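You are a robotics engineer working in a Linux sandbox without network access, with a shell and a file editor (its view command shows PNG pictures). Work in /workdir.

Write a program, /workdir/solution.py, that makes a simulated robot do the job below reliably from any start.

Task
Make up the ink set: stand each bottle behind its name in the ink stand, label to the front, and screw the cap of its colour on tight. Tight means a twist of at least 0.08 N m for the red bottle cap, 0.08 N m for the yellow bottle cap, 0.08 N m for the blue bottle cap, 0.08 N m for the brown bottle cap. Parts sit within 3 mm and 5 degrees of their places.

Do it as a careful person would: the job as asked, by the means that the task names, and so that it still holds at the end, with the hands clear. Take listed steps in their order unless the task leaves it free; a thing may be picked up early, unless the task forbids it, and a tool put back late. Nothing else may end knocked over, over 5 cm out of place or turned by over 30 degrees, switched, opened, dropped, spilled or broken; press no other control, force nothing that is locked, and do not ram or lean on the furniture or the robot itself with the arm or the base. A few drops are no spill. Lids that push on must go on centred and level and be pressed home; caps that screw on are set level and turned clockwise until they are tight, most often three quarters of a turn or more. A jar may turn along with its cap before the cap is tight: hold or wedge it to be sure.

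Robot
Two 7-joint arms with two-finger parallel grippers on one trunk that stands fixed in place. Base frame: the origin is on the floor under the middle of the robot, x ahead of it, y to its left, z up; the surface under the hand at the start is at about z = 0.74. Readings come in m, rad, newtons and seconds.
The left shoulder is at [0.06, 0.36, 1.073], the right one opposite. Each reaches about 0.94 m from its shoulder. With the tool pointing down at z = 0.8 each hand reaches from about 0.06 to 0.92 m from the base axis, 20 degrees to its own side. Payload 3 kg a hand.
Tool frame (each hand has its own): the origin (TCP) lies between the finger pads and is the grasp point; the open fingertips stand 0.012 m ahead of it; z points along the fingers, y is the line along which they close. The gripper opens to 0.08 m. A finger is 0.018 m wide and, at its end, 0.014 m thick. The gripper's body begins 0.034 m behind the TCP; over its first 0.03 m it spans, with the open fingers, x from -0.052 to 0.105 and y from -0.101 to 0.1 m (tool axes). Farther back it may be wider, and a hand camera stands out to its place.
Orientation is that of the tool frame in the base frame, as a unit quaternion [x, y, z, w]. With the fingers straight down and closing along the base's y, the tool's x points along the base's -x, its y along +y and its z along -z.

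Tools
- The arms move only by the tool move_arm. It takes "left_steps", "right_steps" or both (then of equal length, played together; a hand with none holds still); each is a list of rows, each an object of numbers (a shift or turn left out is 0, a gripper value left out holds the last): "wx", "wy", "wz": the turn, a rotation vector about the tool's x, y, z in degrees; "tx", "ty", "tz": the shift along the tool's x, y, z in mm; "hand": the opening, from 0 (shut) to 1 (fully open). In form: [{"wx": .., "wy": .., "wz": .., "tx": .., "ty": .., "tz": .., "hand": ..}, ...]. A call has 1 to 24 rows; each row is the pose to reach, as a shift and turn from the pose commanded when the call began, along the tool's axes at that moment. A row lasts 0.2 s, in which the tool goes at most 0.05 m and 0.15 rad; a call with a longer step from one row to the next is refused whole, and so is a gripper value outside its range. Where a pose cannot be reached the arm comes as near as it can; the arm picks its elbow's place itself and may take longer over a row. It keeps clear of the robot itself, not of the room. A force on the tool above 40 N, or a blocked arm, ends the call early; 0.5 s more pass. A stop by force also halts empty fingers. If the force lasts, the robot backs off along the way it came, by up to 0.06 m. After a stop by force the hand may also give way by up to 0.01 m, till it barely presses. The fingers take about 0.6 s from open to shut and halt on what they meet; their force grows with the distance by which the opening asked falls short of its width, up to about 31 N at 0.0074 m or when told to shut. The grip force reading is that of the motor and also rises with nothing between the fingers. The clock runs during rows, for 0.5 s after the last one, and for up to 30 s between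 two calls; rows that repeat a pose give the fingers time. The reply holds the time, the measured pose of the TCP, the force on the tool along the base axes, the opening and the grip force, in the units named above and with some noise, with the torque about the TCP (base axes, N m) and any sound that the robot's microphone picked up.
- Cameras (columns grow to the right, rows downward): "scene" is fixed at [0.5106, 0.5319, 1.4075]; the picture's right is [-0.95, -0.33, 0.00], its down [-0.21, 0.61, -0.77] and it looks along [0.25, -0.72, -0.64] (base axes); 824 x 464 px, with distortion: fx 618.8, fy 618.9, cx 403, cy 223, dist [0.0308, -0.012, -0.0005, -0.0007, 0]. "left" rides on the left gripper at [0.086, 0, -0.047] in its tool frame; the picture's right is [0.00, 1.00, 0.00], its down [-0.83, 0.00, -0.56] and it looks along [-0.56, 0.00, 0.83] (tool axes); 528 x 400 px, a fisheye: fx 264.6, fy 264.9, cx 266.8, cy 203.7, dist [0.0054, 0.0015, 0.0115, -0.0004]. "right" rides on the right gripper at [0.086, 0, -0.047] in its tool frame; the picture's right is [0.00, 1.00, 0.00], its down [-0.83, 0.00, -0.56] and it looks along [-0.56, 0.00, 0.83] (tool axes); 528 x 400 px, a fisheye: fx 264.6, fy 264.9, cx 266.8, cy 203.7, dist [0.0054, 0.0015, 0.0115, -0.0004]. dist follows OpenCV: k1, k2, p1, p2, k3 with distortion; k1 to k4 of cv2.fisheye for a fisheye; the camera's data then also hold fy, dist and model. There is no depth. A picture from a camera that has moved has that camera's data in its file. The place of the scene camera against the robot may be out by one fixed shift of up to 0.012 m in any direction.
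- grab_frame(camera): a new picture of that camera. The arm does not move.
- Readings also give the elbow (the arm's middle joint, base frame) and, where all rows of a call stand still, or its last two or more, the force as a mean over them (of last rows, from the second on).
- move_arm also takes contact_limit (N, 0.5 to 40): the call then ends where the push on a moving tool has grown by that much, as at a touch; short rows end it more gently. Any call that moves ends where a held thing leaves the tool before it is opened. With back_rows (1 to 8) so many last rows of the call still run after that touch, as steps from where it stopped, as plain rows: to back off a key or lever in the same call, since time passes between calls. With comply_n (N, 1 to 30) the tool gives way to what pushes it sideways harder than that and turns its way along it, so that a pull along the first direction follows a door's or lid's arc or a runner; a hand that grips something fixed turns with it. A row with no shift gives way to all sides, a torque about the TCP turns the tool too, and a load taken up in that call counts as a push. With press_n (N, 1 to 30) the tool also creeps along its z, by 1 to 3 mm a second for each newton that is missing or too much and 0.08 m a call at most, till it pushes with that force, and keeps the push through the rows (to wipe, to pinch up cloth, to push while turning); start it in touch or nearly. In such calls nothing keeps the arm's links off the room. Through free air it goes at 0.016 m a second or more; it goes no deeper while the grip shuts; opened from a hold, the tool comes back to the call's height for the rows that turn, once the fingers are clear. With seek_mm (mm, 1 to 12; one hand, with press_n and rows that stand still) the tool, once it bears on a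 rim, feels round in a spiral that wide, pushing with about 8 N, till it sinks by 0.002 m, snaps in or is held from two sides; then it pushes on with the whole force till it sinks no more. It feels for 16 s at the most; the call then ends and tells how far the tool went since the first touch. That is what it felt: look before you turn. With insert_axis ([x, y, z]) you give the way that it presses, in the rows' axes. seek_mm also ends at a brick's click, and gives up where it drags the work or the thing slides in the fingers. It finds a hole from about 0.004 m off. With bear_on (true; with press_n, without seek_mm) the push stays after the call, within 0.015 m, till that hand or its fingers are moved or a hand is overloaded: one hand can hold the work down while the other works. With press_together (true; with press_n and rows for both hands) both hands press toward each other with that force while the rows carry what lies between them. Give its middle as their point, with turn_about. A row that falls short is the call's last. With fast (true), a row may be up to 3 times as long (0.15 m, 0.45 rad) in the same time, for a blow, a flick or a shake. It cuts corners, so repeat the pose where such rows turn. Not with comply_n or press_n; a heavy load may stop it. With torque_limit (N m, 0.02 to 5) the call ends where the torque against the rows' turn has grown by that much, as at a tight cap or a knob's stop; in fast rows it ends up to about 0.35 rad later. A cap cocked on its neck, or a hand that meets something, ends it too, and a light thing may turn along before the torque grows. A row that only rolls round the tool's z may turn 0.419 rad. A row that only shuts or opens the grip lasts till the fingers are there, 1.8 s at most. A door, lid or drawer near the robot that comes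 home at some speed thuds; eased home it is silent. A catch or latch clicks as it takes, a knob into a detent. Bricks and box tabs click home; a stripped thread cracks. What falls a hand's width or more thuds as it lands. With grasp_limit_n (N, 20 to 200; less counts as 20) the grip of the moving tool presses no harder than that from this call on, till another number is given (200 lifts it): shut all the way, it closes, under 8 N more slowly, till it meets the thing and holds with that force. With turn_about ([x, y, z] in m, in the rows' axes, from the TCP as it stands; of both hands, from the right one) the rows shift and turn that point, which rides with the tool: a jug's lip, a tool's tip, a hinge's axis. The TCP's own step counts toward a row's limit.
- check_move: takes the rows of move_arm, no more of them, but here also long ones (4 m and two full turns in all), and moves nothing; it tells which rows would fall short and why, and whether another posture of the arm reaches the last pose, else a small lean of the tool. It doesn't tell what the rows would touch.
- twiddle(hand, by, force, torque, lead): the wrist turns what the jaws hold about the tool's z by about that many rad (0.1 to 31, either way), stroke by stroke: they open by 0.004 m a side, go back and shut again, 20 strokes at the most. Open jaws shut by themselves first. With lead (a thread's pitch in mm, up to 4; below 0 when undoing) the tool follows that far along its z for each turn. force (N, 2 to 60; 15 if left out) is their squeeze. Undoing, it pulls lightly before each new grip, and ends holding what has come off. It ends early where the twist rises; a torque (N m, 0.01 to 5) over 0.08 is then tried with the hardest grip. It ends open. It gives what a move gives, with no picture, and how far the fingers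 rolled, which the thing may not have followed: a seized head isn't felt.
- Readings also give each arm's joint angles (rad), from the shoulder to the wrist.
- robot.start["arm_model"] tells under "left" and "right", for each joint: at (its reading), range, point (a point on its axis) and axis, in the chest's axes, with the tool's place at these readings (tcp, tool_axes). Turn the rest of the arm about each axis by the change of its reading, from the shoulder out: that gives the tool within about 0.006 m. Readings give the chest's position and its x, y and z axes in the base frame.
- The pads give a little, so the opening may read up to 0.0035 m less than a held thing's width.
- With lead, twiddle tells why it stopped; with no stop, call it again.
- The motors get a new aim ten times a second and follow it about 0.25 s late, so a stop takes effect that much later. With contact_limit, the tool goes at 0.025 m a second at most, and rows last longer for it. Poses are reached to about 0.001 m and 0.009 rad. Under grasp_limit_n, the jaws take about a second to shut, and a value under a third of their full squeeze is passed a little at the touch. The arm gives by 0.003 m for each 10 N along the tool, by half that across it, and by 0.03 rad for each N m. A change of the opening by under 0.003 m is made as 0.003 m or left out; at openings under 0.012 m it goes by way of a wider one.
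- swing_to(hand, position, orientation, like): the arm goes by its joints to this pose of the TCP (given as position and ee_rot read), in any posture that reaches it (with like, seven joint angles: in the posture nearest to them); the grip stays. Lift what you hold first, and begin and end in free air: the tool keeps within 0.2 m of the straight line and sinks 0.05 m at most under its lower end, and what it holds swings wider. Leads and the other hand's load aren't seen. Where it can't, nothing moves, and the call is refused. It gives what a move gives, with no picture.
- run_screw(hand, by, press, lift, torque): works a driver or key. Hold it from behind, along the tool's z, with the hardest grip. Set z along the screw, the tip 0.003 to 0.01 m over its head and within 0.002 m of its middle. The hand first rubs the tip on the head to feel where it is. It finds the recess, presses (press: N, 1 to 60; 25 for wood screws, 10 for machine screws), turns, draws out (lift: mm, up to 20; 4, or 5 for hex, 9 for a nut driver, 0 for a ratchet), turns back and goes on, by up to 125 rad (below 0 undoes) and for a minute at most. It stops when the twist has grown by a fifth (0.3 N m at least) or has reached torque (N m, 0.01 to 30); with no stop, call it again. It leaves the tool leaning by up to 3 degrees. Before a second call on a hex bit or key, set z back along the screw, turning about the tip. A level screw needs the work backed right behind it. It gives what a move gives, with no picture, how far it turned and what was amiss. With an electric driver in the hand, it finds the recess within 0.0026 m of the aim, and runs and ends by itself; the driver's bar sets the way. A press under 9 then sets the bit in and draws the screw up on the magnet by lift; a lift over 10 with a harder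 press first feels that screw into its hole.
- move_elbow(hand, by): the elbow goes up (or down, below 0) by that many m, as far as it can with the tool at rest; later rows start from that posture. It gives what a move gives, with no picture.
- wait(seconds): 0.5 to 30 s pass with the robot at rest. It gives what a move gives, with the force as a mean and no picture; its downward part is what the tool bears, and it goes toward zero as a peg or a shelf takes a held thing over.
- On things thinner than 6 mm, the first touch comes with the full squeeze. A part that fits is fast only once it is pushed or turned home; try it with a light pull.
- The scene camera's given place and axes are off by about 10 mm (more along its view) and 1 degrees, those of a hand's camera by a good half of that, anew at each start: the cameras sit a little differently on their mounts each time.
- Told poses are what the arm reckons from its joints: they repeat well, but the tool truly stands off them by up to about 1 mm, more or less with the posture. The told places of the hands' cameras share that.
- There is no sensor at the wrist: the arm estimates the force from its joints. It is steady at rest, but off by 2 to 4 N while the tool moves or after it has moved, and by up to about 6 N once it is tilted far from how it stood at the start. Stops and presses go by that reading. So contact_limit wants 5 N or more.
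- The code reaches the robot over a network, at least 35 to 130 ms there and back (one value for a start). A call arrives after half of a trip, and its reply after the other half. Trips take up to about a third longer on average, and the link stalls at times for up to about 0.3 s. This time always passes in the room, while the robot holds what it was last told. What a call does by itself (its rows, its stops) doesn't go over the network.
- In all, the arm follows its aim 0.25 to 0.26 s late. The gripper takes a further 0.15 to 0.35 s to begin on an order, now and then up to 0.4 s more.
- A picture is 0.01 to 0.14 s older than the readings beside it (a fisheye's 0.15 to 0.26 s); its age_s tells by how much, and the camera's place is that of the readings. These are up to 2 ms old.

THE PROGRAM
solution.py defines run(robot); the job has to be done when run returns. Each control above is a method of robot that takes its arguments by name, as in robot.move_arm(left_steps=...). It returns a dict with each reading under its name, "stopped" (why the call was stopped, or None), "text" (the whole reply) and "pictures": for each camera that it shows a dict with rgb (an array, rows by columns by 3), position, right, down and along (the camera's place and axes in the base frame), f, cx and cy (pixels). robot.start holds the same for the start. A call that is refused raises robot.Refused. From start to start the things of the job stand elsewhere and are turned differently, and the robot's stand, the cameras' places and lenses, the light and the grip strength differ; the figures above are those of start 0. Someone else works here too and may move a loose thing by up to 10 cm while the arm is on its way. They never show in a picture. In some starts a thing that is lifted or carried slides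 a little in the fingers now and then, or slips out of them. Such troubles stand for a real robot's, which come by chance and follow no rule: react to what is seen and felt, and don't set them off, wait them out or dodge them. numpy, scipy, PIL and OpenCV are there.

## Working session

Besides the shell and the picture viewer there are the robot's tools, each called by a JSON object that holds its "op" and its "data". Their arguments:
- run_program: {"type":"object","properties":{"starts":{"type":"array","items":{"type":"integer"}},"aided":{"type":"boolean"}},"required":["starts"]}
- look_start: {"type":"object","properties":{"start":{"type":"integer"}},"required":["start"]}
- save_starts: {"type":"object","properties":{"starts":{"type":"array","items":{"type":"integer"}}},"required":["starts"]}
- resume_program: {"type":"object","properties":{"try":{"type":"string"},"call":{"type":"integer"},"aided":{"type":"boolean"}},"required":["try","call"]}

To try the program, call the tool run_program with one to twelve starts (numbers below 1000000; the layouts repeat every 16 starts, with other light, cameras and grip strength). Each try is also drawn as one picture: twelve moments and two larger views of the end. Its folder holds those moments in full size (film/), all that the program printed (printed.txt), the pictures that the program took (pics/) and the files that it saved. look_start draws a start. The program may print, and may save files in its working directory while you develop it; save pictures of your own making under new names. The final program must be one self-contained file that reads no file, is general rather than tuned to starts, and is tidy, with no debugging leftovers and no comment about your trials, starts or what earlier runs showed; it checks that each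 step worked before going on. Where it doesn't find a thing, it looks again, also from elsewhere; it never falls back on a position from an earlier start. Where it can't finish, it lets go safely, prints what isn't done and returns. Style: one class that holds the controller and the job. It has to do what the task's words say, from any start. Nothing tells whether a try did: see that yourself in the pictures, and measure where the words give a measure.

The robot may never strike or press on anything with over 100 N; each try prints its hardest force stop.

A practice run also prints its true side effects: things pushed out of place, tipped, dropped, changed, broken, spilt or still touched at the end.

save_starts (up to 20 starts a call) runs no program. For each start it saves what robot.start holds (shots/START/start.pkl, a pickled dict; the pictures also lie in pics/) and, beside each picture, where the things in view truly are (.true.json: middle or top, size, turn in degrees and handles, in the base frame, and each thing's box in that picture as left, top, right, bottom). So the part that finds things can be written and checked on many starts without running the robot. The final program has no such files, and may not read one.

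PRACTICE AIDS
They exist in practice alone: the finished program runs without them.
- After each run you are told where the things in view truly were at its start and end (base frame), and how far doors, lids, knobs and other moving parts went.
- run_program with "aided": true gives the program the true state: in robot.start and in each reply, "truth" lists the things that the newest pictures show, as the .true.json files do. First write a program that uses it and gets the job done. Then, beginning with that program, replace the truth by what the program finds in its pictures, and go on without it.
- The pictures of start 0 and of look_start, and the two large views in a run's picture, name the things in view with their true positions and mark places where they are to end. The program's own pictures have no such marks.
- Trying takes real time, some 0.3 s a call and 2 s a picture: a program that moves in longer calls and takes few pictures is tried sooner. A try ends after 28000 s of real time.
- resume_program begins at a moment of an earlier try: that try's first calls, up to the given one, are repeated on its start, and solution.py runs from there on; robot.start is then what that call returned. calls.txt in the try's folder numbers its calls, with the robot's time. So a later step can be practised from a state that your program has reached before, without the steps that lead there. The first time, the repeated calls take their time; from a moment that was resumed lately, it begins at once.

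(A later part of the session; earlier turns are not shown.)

```bash
cd /workdir && sed -n 420,860p solution.py
```

```text
            def misses(values):
                return np.concatenate([
                    ((self.project(view, model(values, view)[seen, 0]) - pixels) * normal).sum(-1)
                    for view, seen, pixels, normal, _ in found])

            trust = np.clip((np.concatenate([entry[-1] for entry in found]) - 2) / 6, 0, 1)
            miss = misses(values)
            # The last unknown is the amount by which blur moves all edges outward.
            slopes = np.stack([(misses(values + nudge) - miss) * 100
                               for nudge in np.diag(spread / 100)] + [0.3 + 0 * miss], 1)
            miss = miss - slopes[:, :-1] @ change[:-1]
            for _ in range(5):
                weights = trust / (1 + ((miss + slopes @ change) / (0.22 * reach)) ** 2) ** 2
                normal_matrix = slopes.T @ (slopes * weights[:, None]) + np.eye(len(change))
                change = -np.linalg.solve(normal_matrix, slopes.T @ (weights * miss))
        matched = (abs(miss + slopes @ change) < 0.5 * reaches[-1]) & (trust > 0.25)
        return guess + change[:-1] * spread, matched

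    # ---------------------------------------------------------------- the stand and the leaflet

    def search_stand(self, view):
        """The best match of the stand's top, with its four pockets, in a picture."""
        x, y, _ = lattice(np.arange(-20, 21) * 0.002, np.arange(-60, 61) * 0.002, 0).T
        holes = ((abs(x) < POCKET_WIDTH / 2)
                 & (abs(abs(abs(y) - POCKET_PITCH) - POCKET_PITCH / 2) < POCKET_WIDTH / 2))
        top = ((abs(x) < 0.03) & (abs(y) < 0.111) & ~holes).T
        template = cv2.GaussianBlur(top.astype(np.float32), (0, 0), 1)
        area = lattice(np.arange(-0.32, 0.32, 0.002), np.arange(-0.5, 0.5, 0.002), STAND_TOP)
        matches = []
        for yaw in range(-24, 25, 4):
            points = area @ turn_z(yaw).T + (0.75, 0, 0)
            rgb = self.sample(view.rgb, self.project(view, points))
            wood = np.minimum(rgb[..., 0], rgb[..., 0] - rgb[..., 2] + 90)
            scores = cv2.matchTemplate(wood, template, cv2.TM_CCOEFF_NORMED)
            row, column = np.unravel_index(scores.argmax(), scores.shape)
            matches.append((scores[row, column], np.append(points[row + 20, column + 60], yaw)))
        return max(matches, key=lambda match: match[0])

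    def fit_mount(self, views, pads):
        """Fit how a camera sits on its mount to the stand and to the pads in its pictures.

        The pads ride with the camera. The stand may seem shifted from one view to the next,
        as the arm's own error differs with its posture. Tells whether the fit is sound.
        """
        stands = [SimpleNamespace(**vars(view), shift=10 + 3 * index)
                  for index, view in enumerate(views)]
        fingers = [SimpleNamespace(**{**vars(view), "hand": (), "shift": None, "edges": edges})
                   for view, edges in zip(views, pads)]

        def model(values, view):
            self.mount[view.arm] = values[4:10]
            if view.shift is None:
                return view.edges
            return placed(STAND_EDGES, values[:3] + values[view.shift:][:3], turn_z(values[3]))

        spread = np.array([0.008, 0.008, 0.0001, 2] + [0.005] * 3 + [0.012] * 3
                          + [0.0007, 0.0007, 0.0003] * len(views))
        values = np.append(self.stand, np.zeros(len(spread) - 4))
        channel = (0.6, 0.3, 0.1)
        rigid = np.append(spread[:10], spread[10:] / 100)
        fits = [self.fit(stands, model, values + np.pad(shift, (0, len(values) - 2)), rigid,
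                         (20, 16, 12, 8, 6), channel)
                for shift in ((0, 0), (0.01, 0), (-0.01, 0), (0, 0.01), (0, -0.01))]
        values, _ = max(fits, key=lambda fit: fit[1].sum())
        values, matched = self.fit(stands + fingers * 3, model, values, spread,
                                   (12, 10, 8, 6, 5, 4, 3, 3), channel)
        self.mount[views[0].arm] = values[4:10]
        sound = (matched.sum() > 600 and matched.mean() > 0.7
                 and matched[-sum(map(len, pads)):].mean() > 0.5)
        if sound:
            self.stand = np.array([*values[:2], STAND_TOP, values[3]])
            self.stand_for[views[0].arm] = self.stand
        return sound

    def refit_stand(self, view):
        """Measure the stand anew from where the hand is, which cancels the arm's own error.

        Gives how much higher than its true height the stand seems from here.
        """
        self.stand = self.stand_for[view.arm]
        stand, matched = self.fit(
            [view], lambda values, _: placed(STAND_EDGES, values[:3], turn_z(values[3])),
            self.stand, (0.0012, 0.0012, 0.001, 0.5), (6, 4, 3, 2, 2), (0.7, 0.3, 0),
            self.screens())
        if matched.sum() < 30 or matched.mean() < 0.6:
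            return 0
        self.stand = self.stand_for[view.arm] = np.array([*stand[:2], STAND_TOP, stand[3]])
        return stand[2] - STAND_TOP

    def screens(self, without=()):
        """What may hide something else, the load of the hand included."""
        boxes = self.obstacles(without, spare=0.001)
        if self.held and not any(self.held.thing is thing for thing in without):
            load = moved(self.thing_boxes(self.held.thing, 0.002), *self.load_frame())
            boxes = np.vstack([boxes, load])
        return boxes

    def read_tags(self, views):
        """Tell from the coloured name tags which pocket is meant for which ink."""
        slots = (1.5, 0.5, -0.5, -1.5)
        tones = []
        for slot in slots:
            tag = self.on_stand(lattice(-0.024, slot * POCKET_PITCH + np.linspace(-0.01, 0.01, 7),
                                        STAND_TOP))
            tones.append(np.median(np.vstack([self.tones(view, tag[self.visible(view, tag)])
                                              for view in views]), 0))
        order = min(permutations(COLOURS), key=lambda order: sum(
            self.mismatch(tone, "cap", colour) for tone, colour in zip(tones, order)))
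        self.slots = dict(zip(order, slots))

    def locate_leaflet(self, views):
        """Find the foot of the white leaflet that leans back behind the stand."""
        area = lattice(np.arange(0, 0.2, 0.003), np.arange(-0.45, 0.45, 0.003), BENCH)
        template = np.zeros((12, 160), np.float32)
        template[:, 10:-10] = -1
        template[6:] = -0.5
        template[6:, 10:-10] = 1
        matches = []
        for yaw in range(-20, 21, 2):
            points = self.on_stand(area @ turn_z(yaw).T)
            white = np.zeros(area.shape[:2], np.float32)
            for view in views:
                tones = self.tones(view, points)
                plain = np.hypot(tones[..., 1], tones[..., 2]) < 0.2
                white += (np.clip(tones[..., 0] - 0.2, -0.2, 0.2) * plain
                          * self.visible(view, points))
            scores = cv2.matchTemplate(white, template, cv2.TM_CCORR)
            row, column = np.unravel_index(scores.argmax(), scores.shape)
            matches.append((scores[row, column], points[row + 5, column + 80], yaw))
        _, foot, yaw = max(matches, key=lambda match: match[0])
        self.leaflet = moved([box((-0.004, -0.23, 0), (0.03, 0.23, 0.31))], foot,
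                             tipped(self.stand[3] + yaw, 25))

    # ---------------------------------------------------------------- bottles and caps

    @staticmethod
    def mismatch(tones, kind, colour):
        """How far tones are from that of an ink or a cap, in units of its usual variation."""
        usual = np.array(TONES[kind][colour])
        variation = (0.25, 0.06, 0.07) + abs(usual) * (0, 0.15, 0.15)
        return np.linalg.norm((tones - usual) / variation, axis=-1)

    def colour_at(self, view, kind, foot, screens):
        """The colour of the ink or the cap that would stand here, or None if it is none."""
        across = np.linspace(-0.009, 0.009, 6)
        heights = (0.008, 0.042) if kind == "bottle" else (0.002, 0.014)
        inside = foot + lattice(across, across, np.linspace(*heights, 6))
        tones = self.tones(view, inside[self.visible(view, inside, screens)])
        if len(tones) < 120:
            return None
        if kind == "bottle":
            # Glass mirrors the room, so only the deepest tones are the ink's own.
            depth = np.argsort(tones[:, 0] - 0.6 * np.hypot(tones[:, 1], tones[:, 2]))
            tones = tones[depth[:len(tones) // 3]]
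        misses = [self.mismatch(tones.mean(0), kind, colour) for colour in COLOURS]
        return COLOURS[np.argmin(misses)] if min(misses) < 3 else None

    def fit_thing(self, views, kind, foot, axes, spread, search, screens, label=False, azimuth=0):
        """Fit a cap, or a bottle's stopper or label, by shifting and turning it about its grip.

        The spread is that of three shifts and three turns in axes turned by the azimuth, and
        `search` is how far off the thing may be.
        """
        frame, pivot = turn_z(azimuth), GRIPS[kind].tips + 0.008
        scale = views[0].focal[0] / np.linalg.norm(foot + pivot * axes[:, 2] - views[0].place)
        reaches = np.maximum(np.geomspace(search, 0.001, 5) * scale, (3, 3, 2, 2, 2))

        def posed(values):
            turned = Rotation.from_rotvec(frame @ values[3:], degrees=True).as_matrix() @ axes
            return foot + frame @ values[:3] + pivot * (axes - turned)[:, 2], turned

        def model(values, view):
            place, turned = posed(values)
            eye = (self.camera(view)[0] - place) @ turned
            return placed(LABEL_EDGES if label else silhouette(kind, eye), place, turned)

        values, matched = self.fit(views, model, np.zeros(6), np.add(spread, 1e-7), reaches,
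                                   (0.3, 0.35, 0.35) if kind == "bottle" else None, screens)
        place, turned = posed(values)
        return SimpleNamespace(foot=place, axes=turned, count=matched.sum(),
                               share=matched.sum() / max(len(matched), 1),
                               heading=bearing(turned[:, 0]) if kind == "bottle" else None)

    def measure(self, view, thing, foot, axes, spread):
        """Measure a thing that the hand is at, starting from a guess; None if it isn't there.

        The hand shades a bottle's stopper, so a bottle is measured by its label. With the label
        turned away, only the colour of its ink is checked.
        """
        screens = self.screens(without=[thing, self.things["bottle", thing.colour]])
        bottle = thing.kind == "bottle"
        if bottle and unit((foot - self.camera(view)[0])[:2]) @ axes[:2, 0] < 0.6:
            guess = SimpleNamespace(foot=foot, axes=axes, heading=thing.heading, count=0, share=1)
            return guess if self.colour_at(view, "bottle", foot, screens) == thing.colour else None
        fit = self.fit_thing([view], thing.kind, foot, axes, spread, 0.003, screens, bottle,
                             self.pose[view.arm][3])
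        return fit if fit.count >= 12 and fit.share >= 0.5 else None

    def measure_best(self, view, thing, feet, axes, spread):
        """The best of the measurements that start from these guesses, or None."""
        fits = [self.measure(view, thing, foot, axes, spread) for foot in feet]
        return max(filter(None, fits), key=lambda fit: fit.count, default=None)

    def measure_near(self, view, thing, foot, axes, spread, rises=0):
        """Measure a thing from a guess and, unless that fits well, from others around it."""
        fit = self.measure(view, thing, foot, axes, spread)
        if fit and fit.share > 0.65:
            return fit
        shifts = lattice((0, -0.003, 0.003), 0, rises).reshape(-1, 3)
        feet = foot + shifts @ turn_z(self.pose[view.arm][3]).T
        return self.measure_best(view, thing, feet, axes, spread)

    def label_heading(self, view, foot, screens):
        """The heading of a bottle whose label shows (0: the label faces -x), or None."""
        across = np.linspace(-0.012, 0.012, 9)
        paper = lattice(-0.018, across, np.linspace(0.031, 0.043, 5))
        ink = lattice(-0.016, across, np.linspace(0.012, 0.026, 5))
        headings = bearing(foot - self.camera(view)[0]) + np.arange(-60, 61, 3)
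        points = np.array([[paper, ink] @ turn_z(heading).T for heading in headings]) + foot
        tones = self.tones(view, points)
        light = np.clip(tones[..., 0] - np.hypot(tones[..., 1], tones[..., 2]) / 2, -0.6, 0.1)
        scores = -np.diff(light.mean((2, 3)))[:, 0]
        scores *= self.visible(view, points, screens).mean((1, 2, 3)) > 0.85
        if scores.max() < 0.3:
            return None
        fit = self.fit_thing([view], "bottle", foot, turn_z(headings[scores.argmax()]),
                             (0.0005, 0.0005, 0, 0, 0, 8), 0.002, screens, label=True)
        return fit.heading if fit.count > 24 and fit.share > 0.65 else None

    def in_sight(self, view, kind, feet, screens):
        """Whether things at these places would show near enough and steeply enough to judge."""
        top = feet + (0, 0, CYLINDERS[kind][2])
        rays = self.camera(view)[0] - top
        distance = np.linalg.norm(rays, axis=-1)
        rim = top[..., None, :] + lattice((-0.008, 0.008), (-0.008, 0.008), 0).reshape(-1, 3)
        return ((distance < 0.4) & (rays[..., 2] > 0.4 * distance)
                & self.visible(view, rim, screens).all(-1))

    def candidates(self, view, thing, screens):
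        """The places on the free bench where a thing may be, the likeliest first."""
        radius, low, high = CYLINDERS[thing.kind]
        feet = self.on_stand(lattice(np.arange(-0.27, 0.15, 0.002), np.arange(-0.42, 0.44, 0.002),
                                     BENCH))
        tones = np.array([self.tones(view, feet + (0, 0, height)) for height in (low, high)])
        if thing.kind == "bottle":
            values = np.clip((tones[..., 0] - [[[0.0]], [[0.2]]]) / 0.25, 0, 1)
            values *= np.hypot(tones[..., 1], tones[..., 2]) < 0.2
        else:
            usual = np.array(TONES["cap"][thing.colour])[1:]
            along = tones[..., 1:] @ unit(usual)
            aside = abs(tones[..., 1:] @ (unit(usual)[::-1] * (1, -1)))
            values = np.clip(1.5 * (along - aside) / np.linalg.norm(usual), 0, 1)
        radii = np.hypot(*np.mgrid[-12:13, -12:13]) * 0.002
        disc, ring = radii <= radius, abs(radii - radius - 0.004) <= 0.003
        scores = cv2.filter2D(values.min(0), -1, disc / disc.sum() - ring / ring.sum())
        peaks = (scores > 0.2) & (scores == cv2.dilate(scores, np.ones((9, 9))))
        feet = feet[peaks][np.argsort(-scores[peaks])]
        free = (abs(self.off_stand(feet)[:, :2]) > (0.04, 0.148)).any(-1)
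        for other in self.things.values():
            if other.foot is not None and other.stage != "held":
                free &= np.linalg.norm(feet - other.foot, axis=1) > 0.024
        return feet[free & self.in_sight(view, thing.kind, feet, screens)][:12]

    def recognise(self, view, thing, foot, screens, share):
        """The exact place of a thing if it stands at about this one, else None."""
        if self.colour_at(view, thing.kind, foot, screens) != thing.colour:
            return None
        fit = self.fit_thing([view], thing.kind, foot, np.eye(3), (0.003, 0.003, 0, 0, 0, 0),
                             0.004, screens)
        return fit.foot if fit.count >= 14 and fit.share >= share else None

    def note(self, view):
        """Bring the places of the loose things up to date with a picture."""
        eye = self.camera(view)[0]
        loose = [thing for thing in self.things.values() if thing.stage == "loose"]
        for thing in loose:
            if thing.foot is None:
                continue
            screens = self.screens(without=[thing])
            distance = np.linalg.norm(thing.foot - eye)
            if not self.in_sight(view, thing.kind, thing.foot, screens):
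                continue
            foot = self.recognise(view, thing, thing.foot, screens, 0.45)
            body = thing.foot + lattice((-0.014, 0.014), (-0.014, 0.014), 0.008)
            if foot is not None:
                self.record(view, thing, foot, screens)
            elif distance < 0.28 and self.visible(view, body, screens).all():
                thing.foot = thing.heading = None
        for thing in loose:
            if thing.foot is not None:
                continue
            screens = self.screens()
            for candidate in self.candidates(view, thing, screens):
                foot = self.recognise(view, thing, candidate, screens, 0.6)
                if foot is not None:
                    thing.seen_from = np.inf
                    self.record(view, thing, foot, screens)
                    break

    def record(self, view, thing, foot, screens):
        """Take over a sighting unless an earlier one was much nearer."""
        distance = np.linalg.norm(foot - self.camera(view)[0])
        near = distance < max(thing.seen_from, 0.2)
        if near:
            thing.foot, thing.last_at, thing.seen_from = foot, foot, distance
        if thing.kind == "bottle" and distance < 0.33 and (near or thing.heading is None):
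            heading = self.label_heading(view, foot, screens)
            thing.heading = thing.heading if heading is None else heading

    def find_stoppers(self, views, near, screens):
        """The spots near a place that look most like a white knob from all sides."""
        around = np.arange(-0.13, 0.13, 0.003)
        space = lattice(around, around, np.arange(0.006, 0.105, 0.003)) + (*near[:2], BENCH)
        white = np.zeros(space.shape[:3])
        for view in views:
            light, *hue = np.moveaxis(self.tones(view, space), -1, 0)
            white += (light > 0.1) & (np.hypot(*hue) < 0.2) & self.visible(view, space, screens)
        knobs = gaussian_filter(white, 1.5) - gaussian_filter(white, 4)
        peaks = knobs == maximum_filter(knobs, 5)
        return space[peaks][np.argsort(-knobs[peaks])[:10]]

    def locate_fallen(self, views, bottle, near):
        """The foot and axes of a fallen bottle, told by its stopper and its ink, or None."""
        screens, finds, neck = self.screens(), [], (SHOULDER_HEIGHT + BOTTLE_HEIGHT) / 2
        body = lattice(*[(-0.013, 0, 0.013)] * 2, np.linspace(0.006, 0.049, 6)).reshape(-1, 3)

        def inkiness(feet, axes):
            points = feet[..., None, :] + body @ np.swapaxes(axes, -1, -2)
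            misses = [self.mismatch(self.tones(view, points), "bottle", bottle.colour)
                      for view in views]
            return np.exp(-np.square(misses) / 9).mean((0, -1)) * (points[..., 2].min(-1) > BENCH)

        for stopper in self.find_stoppers(views, near, screens):
            # What shows white may be the whole stopper or only its top.
            for tilt, length in product(range(0, 111, 15), (neck, BOTTLE_HEIGHT + 0.001)):
                axes = tipped(np.arange(0, 360, 5), tilt)
                feet = stopper - length * axes[..., 2]
                best = inkiness(feet, axes).argmax()
                fit = self.fit_thing(views, "bottle", feet[best], axes[best],
                                     (0.003, 0.003, 0.003, 8, 8, 8), 0.004, screens)
                support = fit.share * min(fit.count / (33 * len(views)), fit.share)
                finds.append((support * inkiness(fit.foot, fit.axes), fit.foot, fit.axes))
        score, foot, axes = max(finds, key=lambda find: find[0])
        # The foot is the heavy end, so it lies no higher than the stopper.
        resting = tipped(bearing(axes[:, 2]), min(np.degrees(np.arccos(axes[2, 2])), 90))
        return (foot + neck * (axes - resting)[:, 2], resting) if score > 0.08 else None

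    # ---------------------------------------------------------------- moving

    def tool(self, arm):
        """The measured place and axes of a hand."""
        return (np.array(self.state[f"{arm}_position"]),
                Rotation.from_quat(self.state[f"{arm}_ee_rot"]).as_matrix())

    def opening(self, arm):
        return self.state[f"{arm}_opening"]

    def load_frame(self):
        """The foot and axes of the held thing in the base frame."""
        place, axes = self.tool(self.held.arm)
        return place + axes @ self.held.foot, axes @ self.held.axes

    def move(self, arm, *goals, step=0.035, rest=2, **limits):
        """Move straight through the goals; tells whether the last was reached without a stop."""
        path = between([self.pose[arm], *goals], step, 8)
        path = np.vstack([path, *[path[-1]] * rest])
        for part in np.array_split(path, (len(path) + 19) // 20):
            place, axes = self.aim[arm]
            shifts = (part[:, :3] - place) @ axes * 1000
            turns = Rotation.from_matrix(axes.T @ orientation(part)).as_rotvec(degrees=True)
            steps = np.hstack([shifts, turns])
            # A hand that a stop has left turned off its path needs extra rows to get back to it.
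            lead = np.linspace(0, steps[0], int(np.linalg.norm(turns[0]) / 8.5) + 2)[1:-1]
            rows = [dict(zip(("tx", "ty", "tz", "wx", "wy", "wz"), row))
                    for row in np.vstack([lead, steps]).tolist()]
            self.state = self.robot.move_arm(**{f"{arm}_steps": rows}, **limits)
            if not self.follow(arm, part):
                return False
        if rest:
            self.trim(arm)
        return True

    def follow(self, arm, path):
        """Work out where on its path a call has left the hand; tells whether it ran in full."""
        place, axes = self.tool(arm)
        poses = between([self.pose[arm], *path], 0.002, 0.2)
        turned = Rotation.from_matrix(axes.T @ orientation(poses)).magnitude()
        errors = np.linalg.norm(poses[:, :3] - place, axis=1) + 0.05 * turned
        if self.state["stopped"] or errors[-1] > 0.005:
            self.pose[arm] = np.append(place, poses[errors.argmin(), 3:])
            self.aim[arm] = place, axes
            return False
        self.pose[arm], self.aim[arm] = path[-1], (path[-1, :3], orientation(path[-1]))
        return True

    def shortfall(self, arm, axes_wanted):
        """The turn from the wanted axes to those of the hand, as a rotation vector."""
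        return Rotation.from_matrix(self.tool(arm)[1] @ axes_wanted.T).as_rotvec(degrees=True)

    def trim(self, arm):
        """Have the next move make up for most of what a hand at rest in free air is off its aim."""
        place, axes = self.aim[arm]
        turn = Rotation.from_rotvec(0.6 * self.shortfall(arm, axes), degrees=True).as_matrix()
        self.aim[arm] = (place + 0.6 * (self.tool(arm)[0] - place), turn @ axes)

    def settle(self, arm, pose):
        """Go to a nearby pose in free air as exactly as the arm can."""
        for _ in range(3):
            self.move(arm, pose, step=0.01)
            if (np.linalg.norm((self.tool(arm)[0] - pose[:3])[:2]) < 0.0005
                    and np.linalg.norm(self.shortfall(arm, orientation(pose))) < 0.5):
                break

    def grip(self, arm, opening, force=200):
        self.state = self.robot.move_arm(**{f"{arm}_steps": [{"hand": opening / 0.08}]},
                                         grasp_limit_n=force)

    def holds(self, arm, thing):
        return abs(self.opening(arm) - GRIPS[thing.kind].width) < 0.003

    @staticmethod
    def reachable(arm, poses, spare):
        """Which poses the arm can take up within its length and the range of its wrist."""
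        axes = orientation(poses)
        fingers, ahead = axes[:, :, 2], -axes[:, :, 0]
        reach = poses[:, :3] - SHOULDERS[arm]
        outward = unit(reach - fingers * (reach * fingers).sum(1, keepdims=True))
        wrist = reach - 0.207 * fingers - 0.088 * outward
        span = np.linalg.norm(wrist, axis=1)
        forearm = np.arccos(np.clip((span ** 2 + 0.0476) / (0.7856 * span), -1, 1))
        bend = np.degrees(np.arctan2((wrist * outward).sum(1), (wrist * fingers).sum(1)) - forearm)
        twist = np.degrees(np.arctan2((np.cross(ahead, outward) * fingers).sum(1),
                                      (ahead * outward).sum(1)))
        rough = poses[:, 3] - poses[:, 5] - bearing(reach)
        twist = ARMS[arm] * (rough + wrap(twist - rough))
        return ((span < 0.7175 - 0.0045 * spare) & (bend > -18 + 3 * spare)
                & (abs(twist + 45) < 159 - 6 * spare))

    def possible(self, arm, poses, boxes, obstacles, spare=0, clearance=CLEARANCE):
        """Which poses are in reach and keep boxes that ride with the hand clear of obstacles."""
```

```bash
cd /workdir && sed -n 860,1250p solution.py
```

```text
        """Which poses are in reach and keep boxes that ride with the hand clear of obstacles."""
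        fine = self.reachable(arm, poses, spare)
        if fine.any():
            chosen = poses[fine]
            sets = moved(boxes, chosen[:, :3], orientation(chosen))
            fine[fine] = separation(sets, obstacles) > clearance
        return fine

    def bare(self, points, half, without=()):
        """Under which points the bench is bare for this far to each side."""
        room = moved([box((-half, -half, 0.003), (half, half, 0.03))],
                     points * (1, 1, 0) + (0, 0, BENCH), np.eye(3))
        return separation(room, self.obstacles(without)) > 0

    def overhang(self, poses):
        """For how many centimetres a way leads over other things or behind the stand."""
        points = between(poses, 0.01, np.inf)[:, :3]
        return np.sum(~self.bare(points, 0.028) | (self.off_stand(points)[:, 0] > 0.03))

    def keep_low(self, arm, way, boxes, obstacles):
        """Poses along a way that stay as low as the hand is till they come near something."""
        high = np.vstack([way[0], between(way, 0.012, 5)])
        low = high.copy()
        low[:, 2] = self.pose[arm][2]
        last = max(np.cumprod(self.possible(arm, low, boxes, obstacles)).sum() - 2, 0)
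        return *low[:last + 1], *high[last:]

    def route(self, arm, goal):
        """The lowest clear way to a pose (up, across and down), or None.

        Once all bottles are found, a load is kept over the bare bench and close to it as far as
        it can be, so that it stays upright if it slips out.
        """
        boxes, obstacles = self.hand_boxes(self.opening(arm)), self.obstacles(spare=0.005)
        if self.held:
            feet = self.held.foot - np.outer((0, SAG - CLEARANCE), self.held.axes[:, 2])
            load = moved(self.thing_boxes(self.held.thing), feet, self.held.axes)
            boxes = np.vstack([boxes, *load])
        start = self.pose[arm]
        skim = self.held and all(thing.foot is not None for thing in self.things.values()
                                 if thing.kind == "bottle" and thing.stage == "loose")
        lowest = max(start[2], goal[2]) if skim else 0.865 + 0.03 * bool(self.held)
        detours = lattice(*[np.linspace(-0.12, 0.12, 7)] * 2, 0).reshape(-1, 3)
        detours = np.pad(detours[np.argsort(np.linalg.norm(detours, axis=1))], ((0, 0), (0, 3)))
        for height in lowest + np.array([0, 0.02, 0.045, 0.07, 0.12]):
            up, over = (raised(end, max(height - end[2], 0)) for end in (start, goal))
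            if not self.possible(arm, np.array([up, over]), boxes, obstacles).all():
                continue
            middles = (up + over) / 2 + detours
            middles = middles[self.possible(arm, middles, boxes, obstacles)]
            if self.held:
                middles = sorted(middles, key=lambda middle: self.overhang([up, middle, over]))
            for middle in middles:
                way = up, middle, over
                if self.possible(arm, between(way, 0.012, 5), boxes, obstacles).all():
                    return *(self.keep_low(arm, way, boxes, obstacles) if skim else way), goal
        return None

    def travel(self, arm, goal):
        """Bring a hand to a pose by a clear way, the other one parked; tells whether it did."""
        twisted = abs(self.state[f"{arm}_joint angles"][2]) > 1.3 and not self.held
        if not all(self.park(other) for other in ARMS if other != arm or twisted):
            return False
        way = self.route(arm, goal)
        return way is not None and self.move(arm, *way, step=0.02 if self.held else 0.035)

    def park(self, arm):
        """Take a hand up and aside, and untwist its arm; tells whether it is there."""
        rest = np.array([0.5, 0.48 * ARMS[arm], 1.05, 0, 0, 0])
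        for _ in range(3):
            if np.linalg.norm(self.pose[arm] - rest) < 0.02:
                return True
            way = self.route(arm, rest) if self.stand is not None else None
            self.move(arm, *way or (raised(self.pose[arm], 0.08), rest))
            if np.linalg.norm((self.pose[arm] - rest)[:3]) < 0.15:
                with suppress(self.robot.Refused):
                    self.state = self.robot.swing_to(hand=arm, position=rest[:3].tolist(),
                                                     orientation=[0, 1, 0, 0], like=REST_JOINTS)
                    self.follow(arm, rest[None])
        return False

    # ---------------------------------------------------------------- planning

    @staticmethod
    def grip_poses(kind, foot, angles):
        """Poses with these angles in which the fingers hold a thing that stands on `foot`."""
        lean = np.radians(angles[:, 1])
        poses = np.hstack([np.tile(foot, (len(angles), 1)), angles])
        poses[:, 2] += GRIPS[kind].tips + 0.012 * np.cos(lean) + 0.009 * np.sin(lean)
        return poses

    def around_home(self, thing):
        """The obstacles for a hand at a thing in its place, where its own bottle is none."""
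        return self.obstacles(without=[thing, self.things["bottle", thing.colour]], spare=0)

    def usable(self, arm, poses, opening, obstacles, clearance=CLEARANCE):
        """Those of the poses to which an open hand can come down, upright or leant outward."""
        off = abs(poses[:, 3] - bearing(poses[:, :3] - SHOULDERS[arm]))
        poses = poses[off < np.where(poses[:, 4], 65, 200)]
        fine = self.possible(arm, poses, self.hand_boxes(opening), obstacles, 1, clearance)
        return poses[fine & self.reachable(arm, raised(poses, 0.06), 0.5)]

    def grips_at(self, arm, thing, foot, heading, at_home, clearance=CLEARANCE):
        """All the poses in which an arm can grip a thing, were it to stand here."""
        opening = STROKE_OPENING if at_home else GRIPS[thing.kind].opening
        obstacles = self.around_home(thing) if at_home else self.obstacles(without=[thing])
        rolls = (0,) if thing.kind == "bottle" else (0, 180 * ARMS[arm])
        angles = lattice(heading + np.arange(-400, 401, 10), LEANS, rolls).reshape(-1, 3)
        return self.usable(arm, self.grip_poses(thing.kind, foot, angles), opening, obstacles,
                           clearance)

    def station(self, thing, foot, heading, fixed=False):
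        """A place where a thing is picked up or put down, with each arm's grips there."""
        return SimpleNamespace(foot=foot, heading=heading, fixed=fixed, grips={
            arm: self.grips_at(arm, thing, foot, heading, fixed) for arm in ARMS})

    def best_transfer(self, thing, source, target):
        """The most upright way for one hand to take a thing between two stations, or None."""
        least_lean = max(np.vstack(list(end.grips.values()))[:, 4].min(initial=90)
                         for end in (source, target))
        plans = []
        for arm in ARMS:
            picks, puts = np.broadcast_arrays(source.grips[arm][:, None], target.grips[arm])
            fine = (picks[..., 4:] == puts[..., 4:]).all(-1) & (picks[..., 4] < least_lean + 18)
            costs = picks[..., 4] + abs(picks[..., 5]) / 8
            for poses in (picks, puts):
                costs += abs(poses[..., 3] - bearing(poses[..., :3] - SHOULDERS[arm])) / 15
                costs += 40 * np.maximum(-ARMS[arm] * poses[..., 1], 0)
            if thing.kind == "bottle":
                # The label has to face the camera for the bottle to be measured in the hand.
                aside = wrap(picks[..., 3] - source.heading)
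                fine &= abs(wrap(puts[..., 3] - target.heading - aside)) < 1
                fine &= (abs(aside) < 35) | (not target.fixed)
                costs += np.minimum(abs(aside), 90) / 6 + 10 * (abs(aside) > 35)
            if fine.any():
                best = costs[fine].argmin()
                plans.append(SimpleNamespace(
                    thing=thing, arm=arm, cost=costs[fine][best], source=source, target=target,
                    pick=picks[fine][best], put=puts[fine][best]))
        return min(plans, key=lambda plan: plan.cost, default=None)

    def free_spots(self, thing):
        """Places in front of the stand where there is room to put a thing down."""
        spots = self.on_stand(lattice(np.arange(-0.18, -0.06, 0.02), np.arange(-0.22, 0.23, 0.02),
                                      BENCH)).reshape(-1, 3)
        return spots[self.bare(spots, 0.045, without=[thing])]

    def home(self, thing):
        height = POCKET_FLOOR if thing.kind == "bottle" else CAP_RESTING
        return self.station(thing, self.pocket(thing.colour, height), self.stand[3], fixed=True)

    def plan_by_spot(self, thing, source, target):
        """Plan to put a thing down where a new grip, or the other hand, can take it on."""
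        spots = self.free_spots(thing)
        lengths = sum(np.linalg.norm(spots - end.foot, axis=1) for end in (source, target))
        plans = []
        for spot in spots[np.argsort(lengths)]:
            stop = self.station(thing, spot, target.heading)
            first = self.best_transfer(thing, source, stop)
            second = self.best_transfer(thing, stop, target)
            if first and second:
                first.cost += second.cost
                plans.append(first)
            if len(plans) == 10:
                break
        return min(plans, key=lambda plan: plan.cost, default=None)

    def plan_aside(self, thing, source):
        """Plan to put a thing down far from the middle of the stand, out of the way."""
        spots = self.free_spots(thing)
        for spot in spots[np.argsort(-abs(self.off_stand(spots)[:, 1]))]:
            plan = self.best_transfer(thing, source, self.station(thing, spot, self.stand[3]))
            if plan:
                return plan
        return None

    def plan(self, things):
        """The next transfer for one of the things: home if it can be, else by way of the bench."""
        things = sorted(things, key=lambda thing: (thing.tries, abs(self.off_stand(thing.foot)[1])))
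        options = [(thing, self.station(thing, thing.foot, thing.heading or 0), self.home(thing))
                   for thing in things]
        for planner in (self.best_transfer, self.plan_by_spot):
            for thing, source, target in options:
                if all(any(map(len, end.grips.values())) for end in (source, target)):
                    plan = planner(thing, source, target)
                    if plan:
                        return plan
        return self.plan_aside(*options[0][:2]) if len(options) > 1 else None

    def grips_along(self, arm, lie, grip):
        """The poses for a grip on a bottle, and for each the bottle's axis in the tool's frame.

        A lie is the bottle's foot and axes.
        """
        (distance, opening, angle), foot, axis = grip, lie[0], lie[1][:, 2]
        angles = lattice(bearing(axis) + np.arange(-450, 451, 15), np.arange(0, 46, 5),
                         (0, 180 * ARMS[arm])).reshape(-1, 3)
        poses = np.hstack([np.tile(foot + distance * axis, (len(angles), 1)), angles])
        skew = np.degrees(np.arccos(np.minimum(abs(orientation(poses)[..., 1] @ axis), 1))) - angle
        poses = self.usable(arm, poses[abs(skew) < 9], opening, self.obstacles())
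        return poses, axis @ orientation(poses)

    def plan_turn(self, source, target, grip):
        """The way for one hand to take a bottle from one lie to about another, or None."""
        for arm in sorted(ARMS, key=lambda arm: np.linalg.norm(source[0] - SHOULDERS[arm])):
            picks, held = self.grips_along(arm, source, grip)
            puts, wanted = self.grips_along(arm, target, grip)
            errors = np.degrees(np.linalg.norm(held[:, None] - wanted, axis=-1))
            if (errors < 12).any():
                costs = errors + (picks[:, None, 4] + puts[:, 4]) / 8 + 90 * (errors >= 12)
                pick, put = np.unravel_index(costs.argmin(), costs.shape)
                return SimpleNamespace(arm=arm, lie=source, opening=grip[1], pick=picks[pick],
                                       put=puts[put])
        return None

    def plan_righting(self, bottle, lie):
        """Plan to stand a toppled bottle up or, failing that, to lay it so that this can be done.

        A hand that is leant by 45 degrees stands up a bottle that lies with its neck toward the
        robot, by half a roll.
        """
        spots = self.free_spots(bottle)
        spots = spots[np.argsort(np.linalg.norm(spots - lie[0], axis=1))][::2]
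        for spot in spots[:10]:
            plan = self.plan_turn(lie, (spot, np.eye(3)), BY_NECK)
            if plan:
                return plan
        for spot, azimuth in product(spots, (0, -30, 30)):
            flat = spot + turn_z(azimuth) @ (0.035, 0, 0.018), tipped(azimuth, -90)
            if self.plan_turn(flat, (spot, np.eye(3)), BY_NECK):
                for grip in BY_BODY:
                    plan = self.plan_turn(lie, flat, grip)
                    if plan:
                        return plan
        return None

    def plan_strokes(self, cap):
        """The arm, and the first and last pose, of a wide and upright stroke that turns a cap.

        The fingers pass closer to the neighbouring caps only where that widens a short stroke.
        """
        foot = self.pocket(cap.colour, CAP_HOME + 0.0025)
        strokes = []
        for arm, (clearance, penalty) in product(ARMS, ((CLEARANCE, 0), (0.001, 60))):
            poses = self.grips_at(arm, cap, foot, 0, True, clearance)
            known = {tuple(pose[3:]) for pose in poses}
            for start in poses:
                sweep = 0
                while sweep < 120 and (start[3] - sweep - 10, *start[4:]) in known:
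                    sweep += 10
                off = abs(start[3] - sweep / 2 - bearing(foot - SHOULDERS[arm]))
                if sweep:
                    cost = 1500 / sweep + start[4] + abs(start[5]) / 8 + off / 10 + penalty
                    end = start - (0, 0, THREAD_PITCH * sweep / 360, sweep, 0, 0)
                    strokes.append((cost, arm, start, end))
        if not strokes:
            raise RuntimeError(f"no room to turn the {cap.colour} cap")
        return min(strokes, key=lambda stroke: stroke[0])[1:]

    # ---------------------------------------------------------------- finding the way about

    @staticmethod
    def viewpoint(arm, point, height, turn=0):
        """A pose as nearly over a point as the arm reaches, turned from the arm's direction."""
        reach = (point - SHOULDERS[arm])[:2]
        place = SHOULDERS[arm][:2] + unit(reach) * min(np.linalg.norm(reach), 0.78)
        return np.array([*place, height, bearing(reach) + turn, 0, 0])

    def find_stand(self):
        """Look over the bench with both hands till the stand is seen; gives the pictures."""
        views, best = [], 0
        for x, y, height in ((0.58, 0.18, 1.0), (0.66, 0.16, 0.98), (0.54, 0.3, 1.05)):
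            for arm, side in ARMS.items():
                self.move(arm, np.array([x, side * y, height, -10 * side, 15, 0]))
                views.append(self.look(arm))
                self.park(arm)
                score, stand = self.search_stand(views[-1])
                if score > max(best, 0.55):
                    best, self.stand = score, stand
            if best:
                return views
        raise RuntimeError("the ink stand is not to be seen")

    def calibrate(self, arm):
        """Find how a hand's camera sits on its mount from several pictures of the stand."""
        for height in (0.905, 0.93):
            front = self.on_stand((-0.04, 0, 0))
            poses = [self.viewpoint(arm, front, height, turn) for turn in (-55, 0, 55)]
            leant = poses[1] * (1, 1, 1, 0.5, 1, 1) + (0, 0, -0.02, 0, 18, 0)
            leant[:3] += turn_z(poses[1][3]) @ (0.03, 0, 0)
            views, pads = [], []
            for pose, opening in zip((*poses, leant), (0.08, 0.02, 0.08, 0.04)):
                self.grip(arm, opening)
                self.move(arm, pose)
                views.append(self.look(arm))
                pad = placed(PAD_EDGES, (0, self.opening(arm) / 2, 0), np.eye(3))
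                pads.append(placed(np.vstack([pad, pad * (1, -1, 1)]), *self.tool(arm)))
            self.park(arm)
            if self.fit_mount(views, pads):
                return views
        raise RuntimeError(f"the {arm} camera does not make out the stand")

    def get_bearings(self):
        """Measure the stand, the cameras and the leaflet, and note the bottles and caps."""
        for arm in reversed(ARMS):
            self.park(arm)
        overviews = self.find_stand()
        close_views = self.calibrate("right") + self.calibrate("left")
        for view in overviews + close_views:
            self.balance(view)
        self.read_tags(close_views)
        self.locate_leaflet(overviews)
        for view in overviews + close_views:
            self.note(view)

    def look_from(self, arm, pose):
        """Note what shows from a pose; gives the picture, or None if the hand can't get there."""
        if not self.travel(arm, pose):
            return None
        view = self.look(arm)
        self.note(view)
        return view

    def search(self, things):
        """Look from more and more places till the things have been found."""
        for height, turn in ((0.93, 0), (0.89, 70), (0.89, -70)):
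            spots = self.on_stand(lattice((-0.14, -0.02), (0.24, 0.08, -0.08, -0.24), 0))
            spots = list(spots.reshape(-1, 3))
            while spots and any(thing.foot is None for thing in things):
                hand = min(self.pose.values(), key=lambda pose: pose[2])
                spot = spots.pop(np.argmin(np.linalg.norm(spots - hand[:3], axis=1)))
                arm = "left" if spot[1] > 0 else "right"
                self.look_from(arm, self.viewpoint(arm, spot, height, turn))

    def find_label(self, bottle):
        """Take the camera round a bottle till its label shows."""
        for turn in (90, 0, -90, -180, -135, -45, 45):
            if bottle.foot is None or bottle.heading is not None:
                return
            arm = "left" if bottle.foot[1] > -0.05 else "right"
            self.look_from(arm, self.viewpoint(arm, bottle.foot, bottle.foot[2] + 0.125,
                                               turn * ARMS[arm]))

    # ---------------------------------------------------------------- picking and placing

    def pick(self, plan):
        """Come down on a thing, looking again on the way, and grip it; tells whether it is held."""
        arm, thing, pose = plan.arm, plan.thing, plan.pick.copy()
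        opening = GRIPS[thing.kind].opening
        self.grip(arm, opening)
        if not self.travel(arm, raised(pose, 0.06)):
            return False
        self.note(self.look(arm))
        for height in (0.026, 0):
            if thing.foot is None or np.linalg.norm((thing.foot - pose[:3])[:2]) > 0.008:
                return False
            pose[:2] = thing.foot[:2]
            clear = self.possible(arm, pose[None], self.hand_boxes(opening),
                                  self.obstacles(without=[thing], spare=0.001))[0]
            if not (clear and self.move(arm, raised(pose, height), contact_limit=TOUCH)):
                return False
            if height:
                fit = self.measure_near(self.look(arm), thing, thing.foot,
                                        turn_z(thing.heading or 0), ON_BENCH)
                thing.foot, thing.heading = (fit.foot, fit.heading) if fit else (None, None)
        self.grip(arm, 0)
        if self.holds(arm, thing) and self.take_measure(arm, thing):
            return True
        self.grip(arm, opening)
        self.lose(thing)
        return False

    def take_measure(self, arm, thing):
        """Record how a thing that still stands upright sits in the closed hand."""
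        view = self.look(arm)
        place, axes = self.tool(arm)
        centred = thing.foot - axes[:, 1] * ((thing.foot - place) @ axes[:, 1])
        fit = self.measure_near(view, thing, centred, turn_z(thing.heading or 0),
                                GRIPS[thing.kind].spread)
        if fit:
            thing.stage = "held"
            foot, turn = (fit.foot - place) @ axes, axes.T @ fit.axes
            self.held = SimpleNamespace(arm=arm, thing=thing, foot=foot, axes=turn,
                                        gripped=(foot, turn))
        return bool(fit)

    def check_load(self, view):
        """Measure how the load has moved since it was gripped; tells whether it was made out."""
        thing, grip = self.held.thing, GRIPS[self.held.thing.kind]
        (place, axes), (foot, turn) = self.tool(view.arm), self.held.gripped
        fit = self.measure_near(view, thing, place + axes @ foot, axes @ turn, grip.spread,
```

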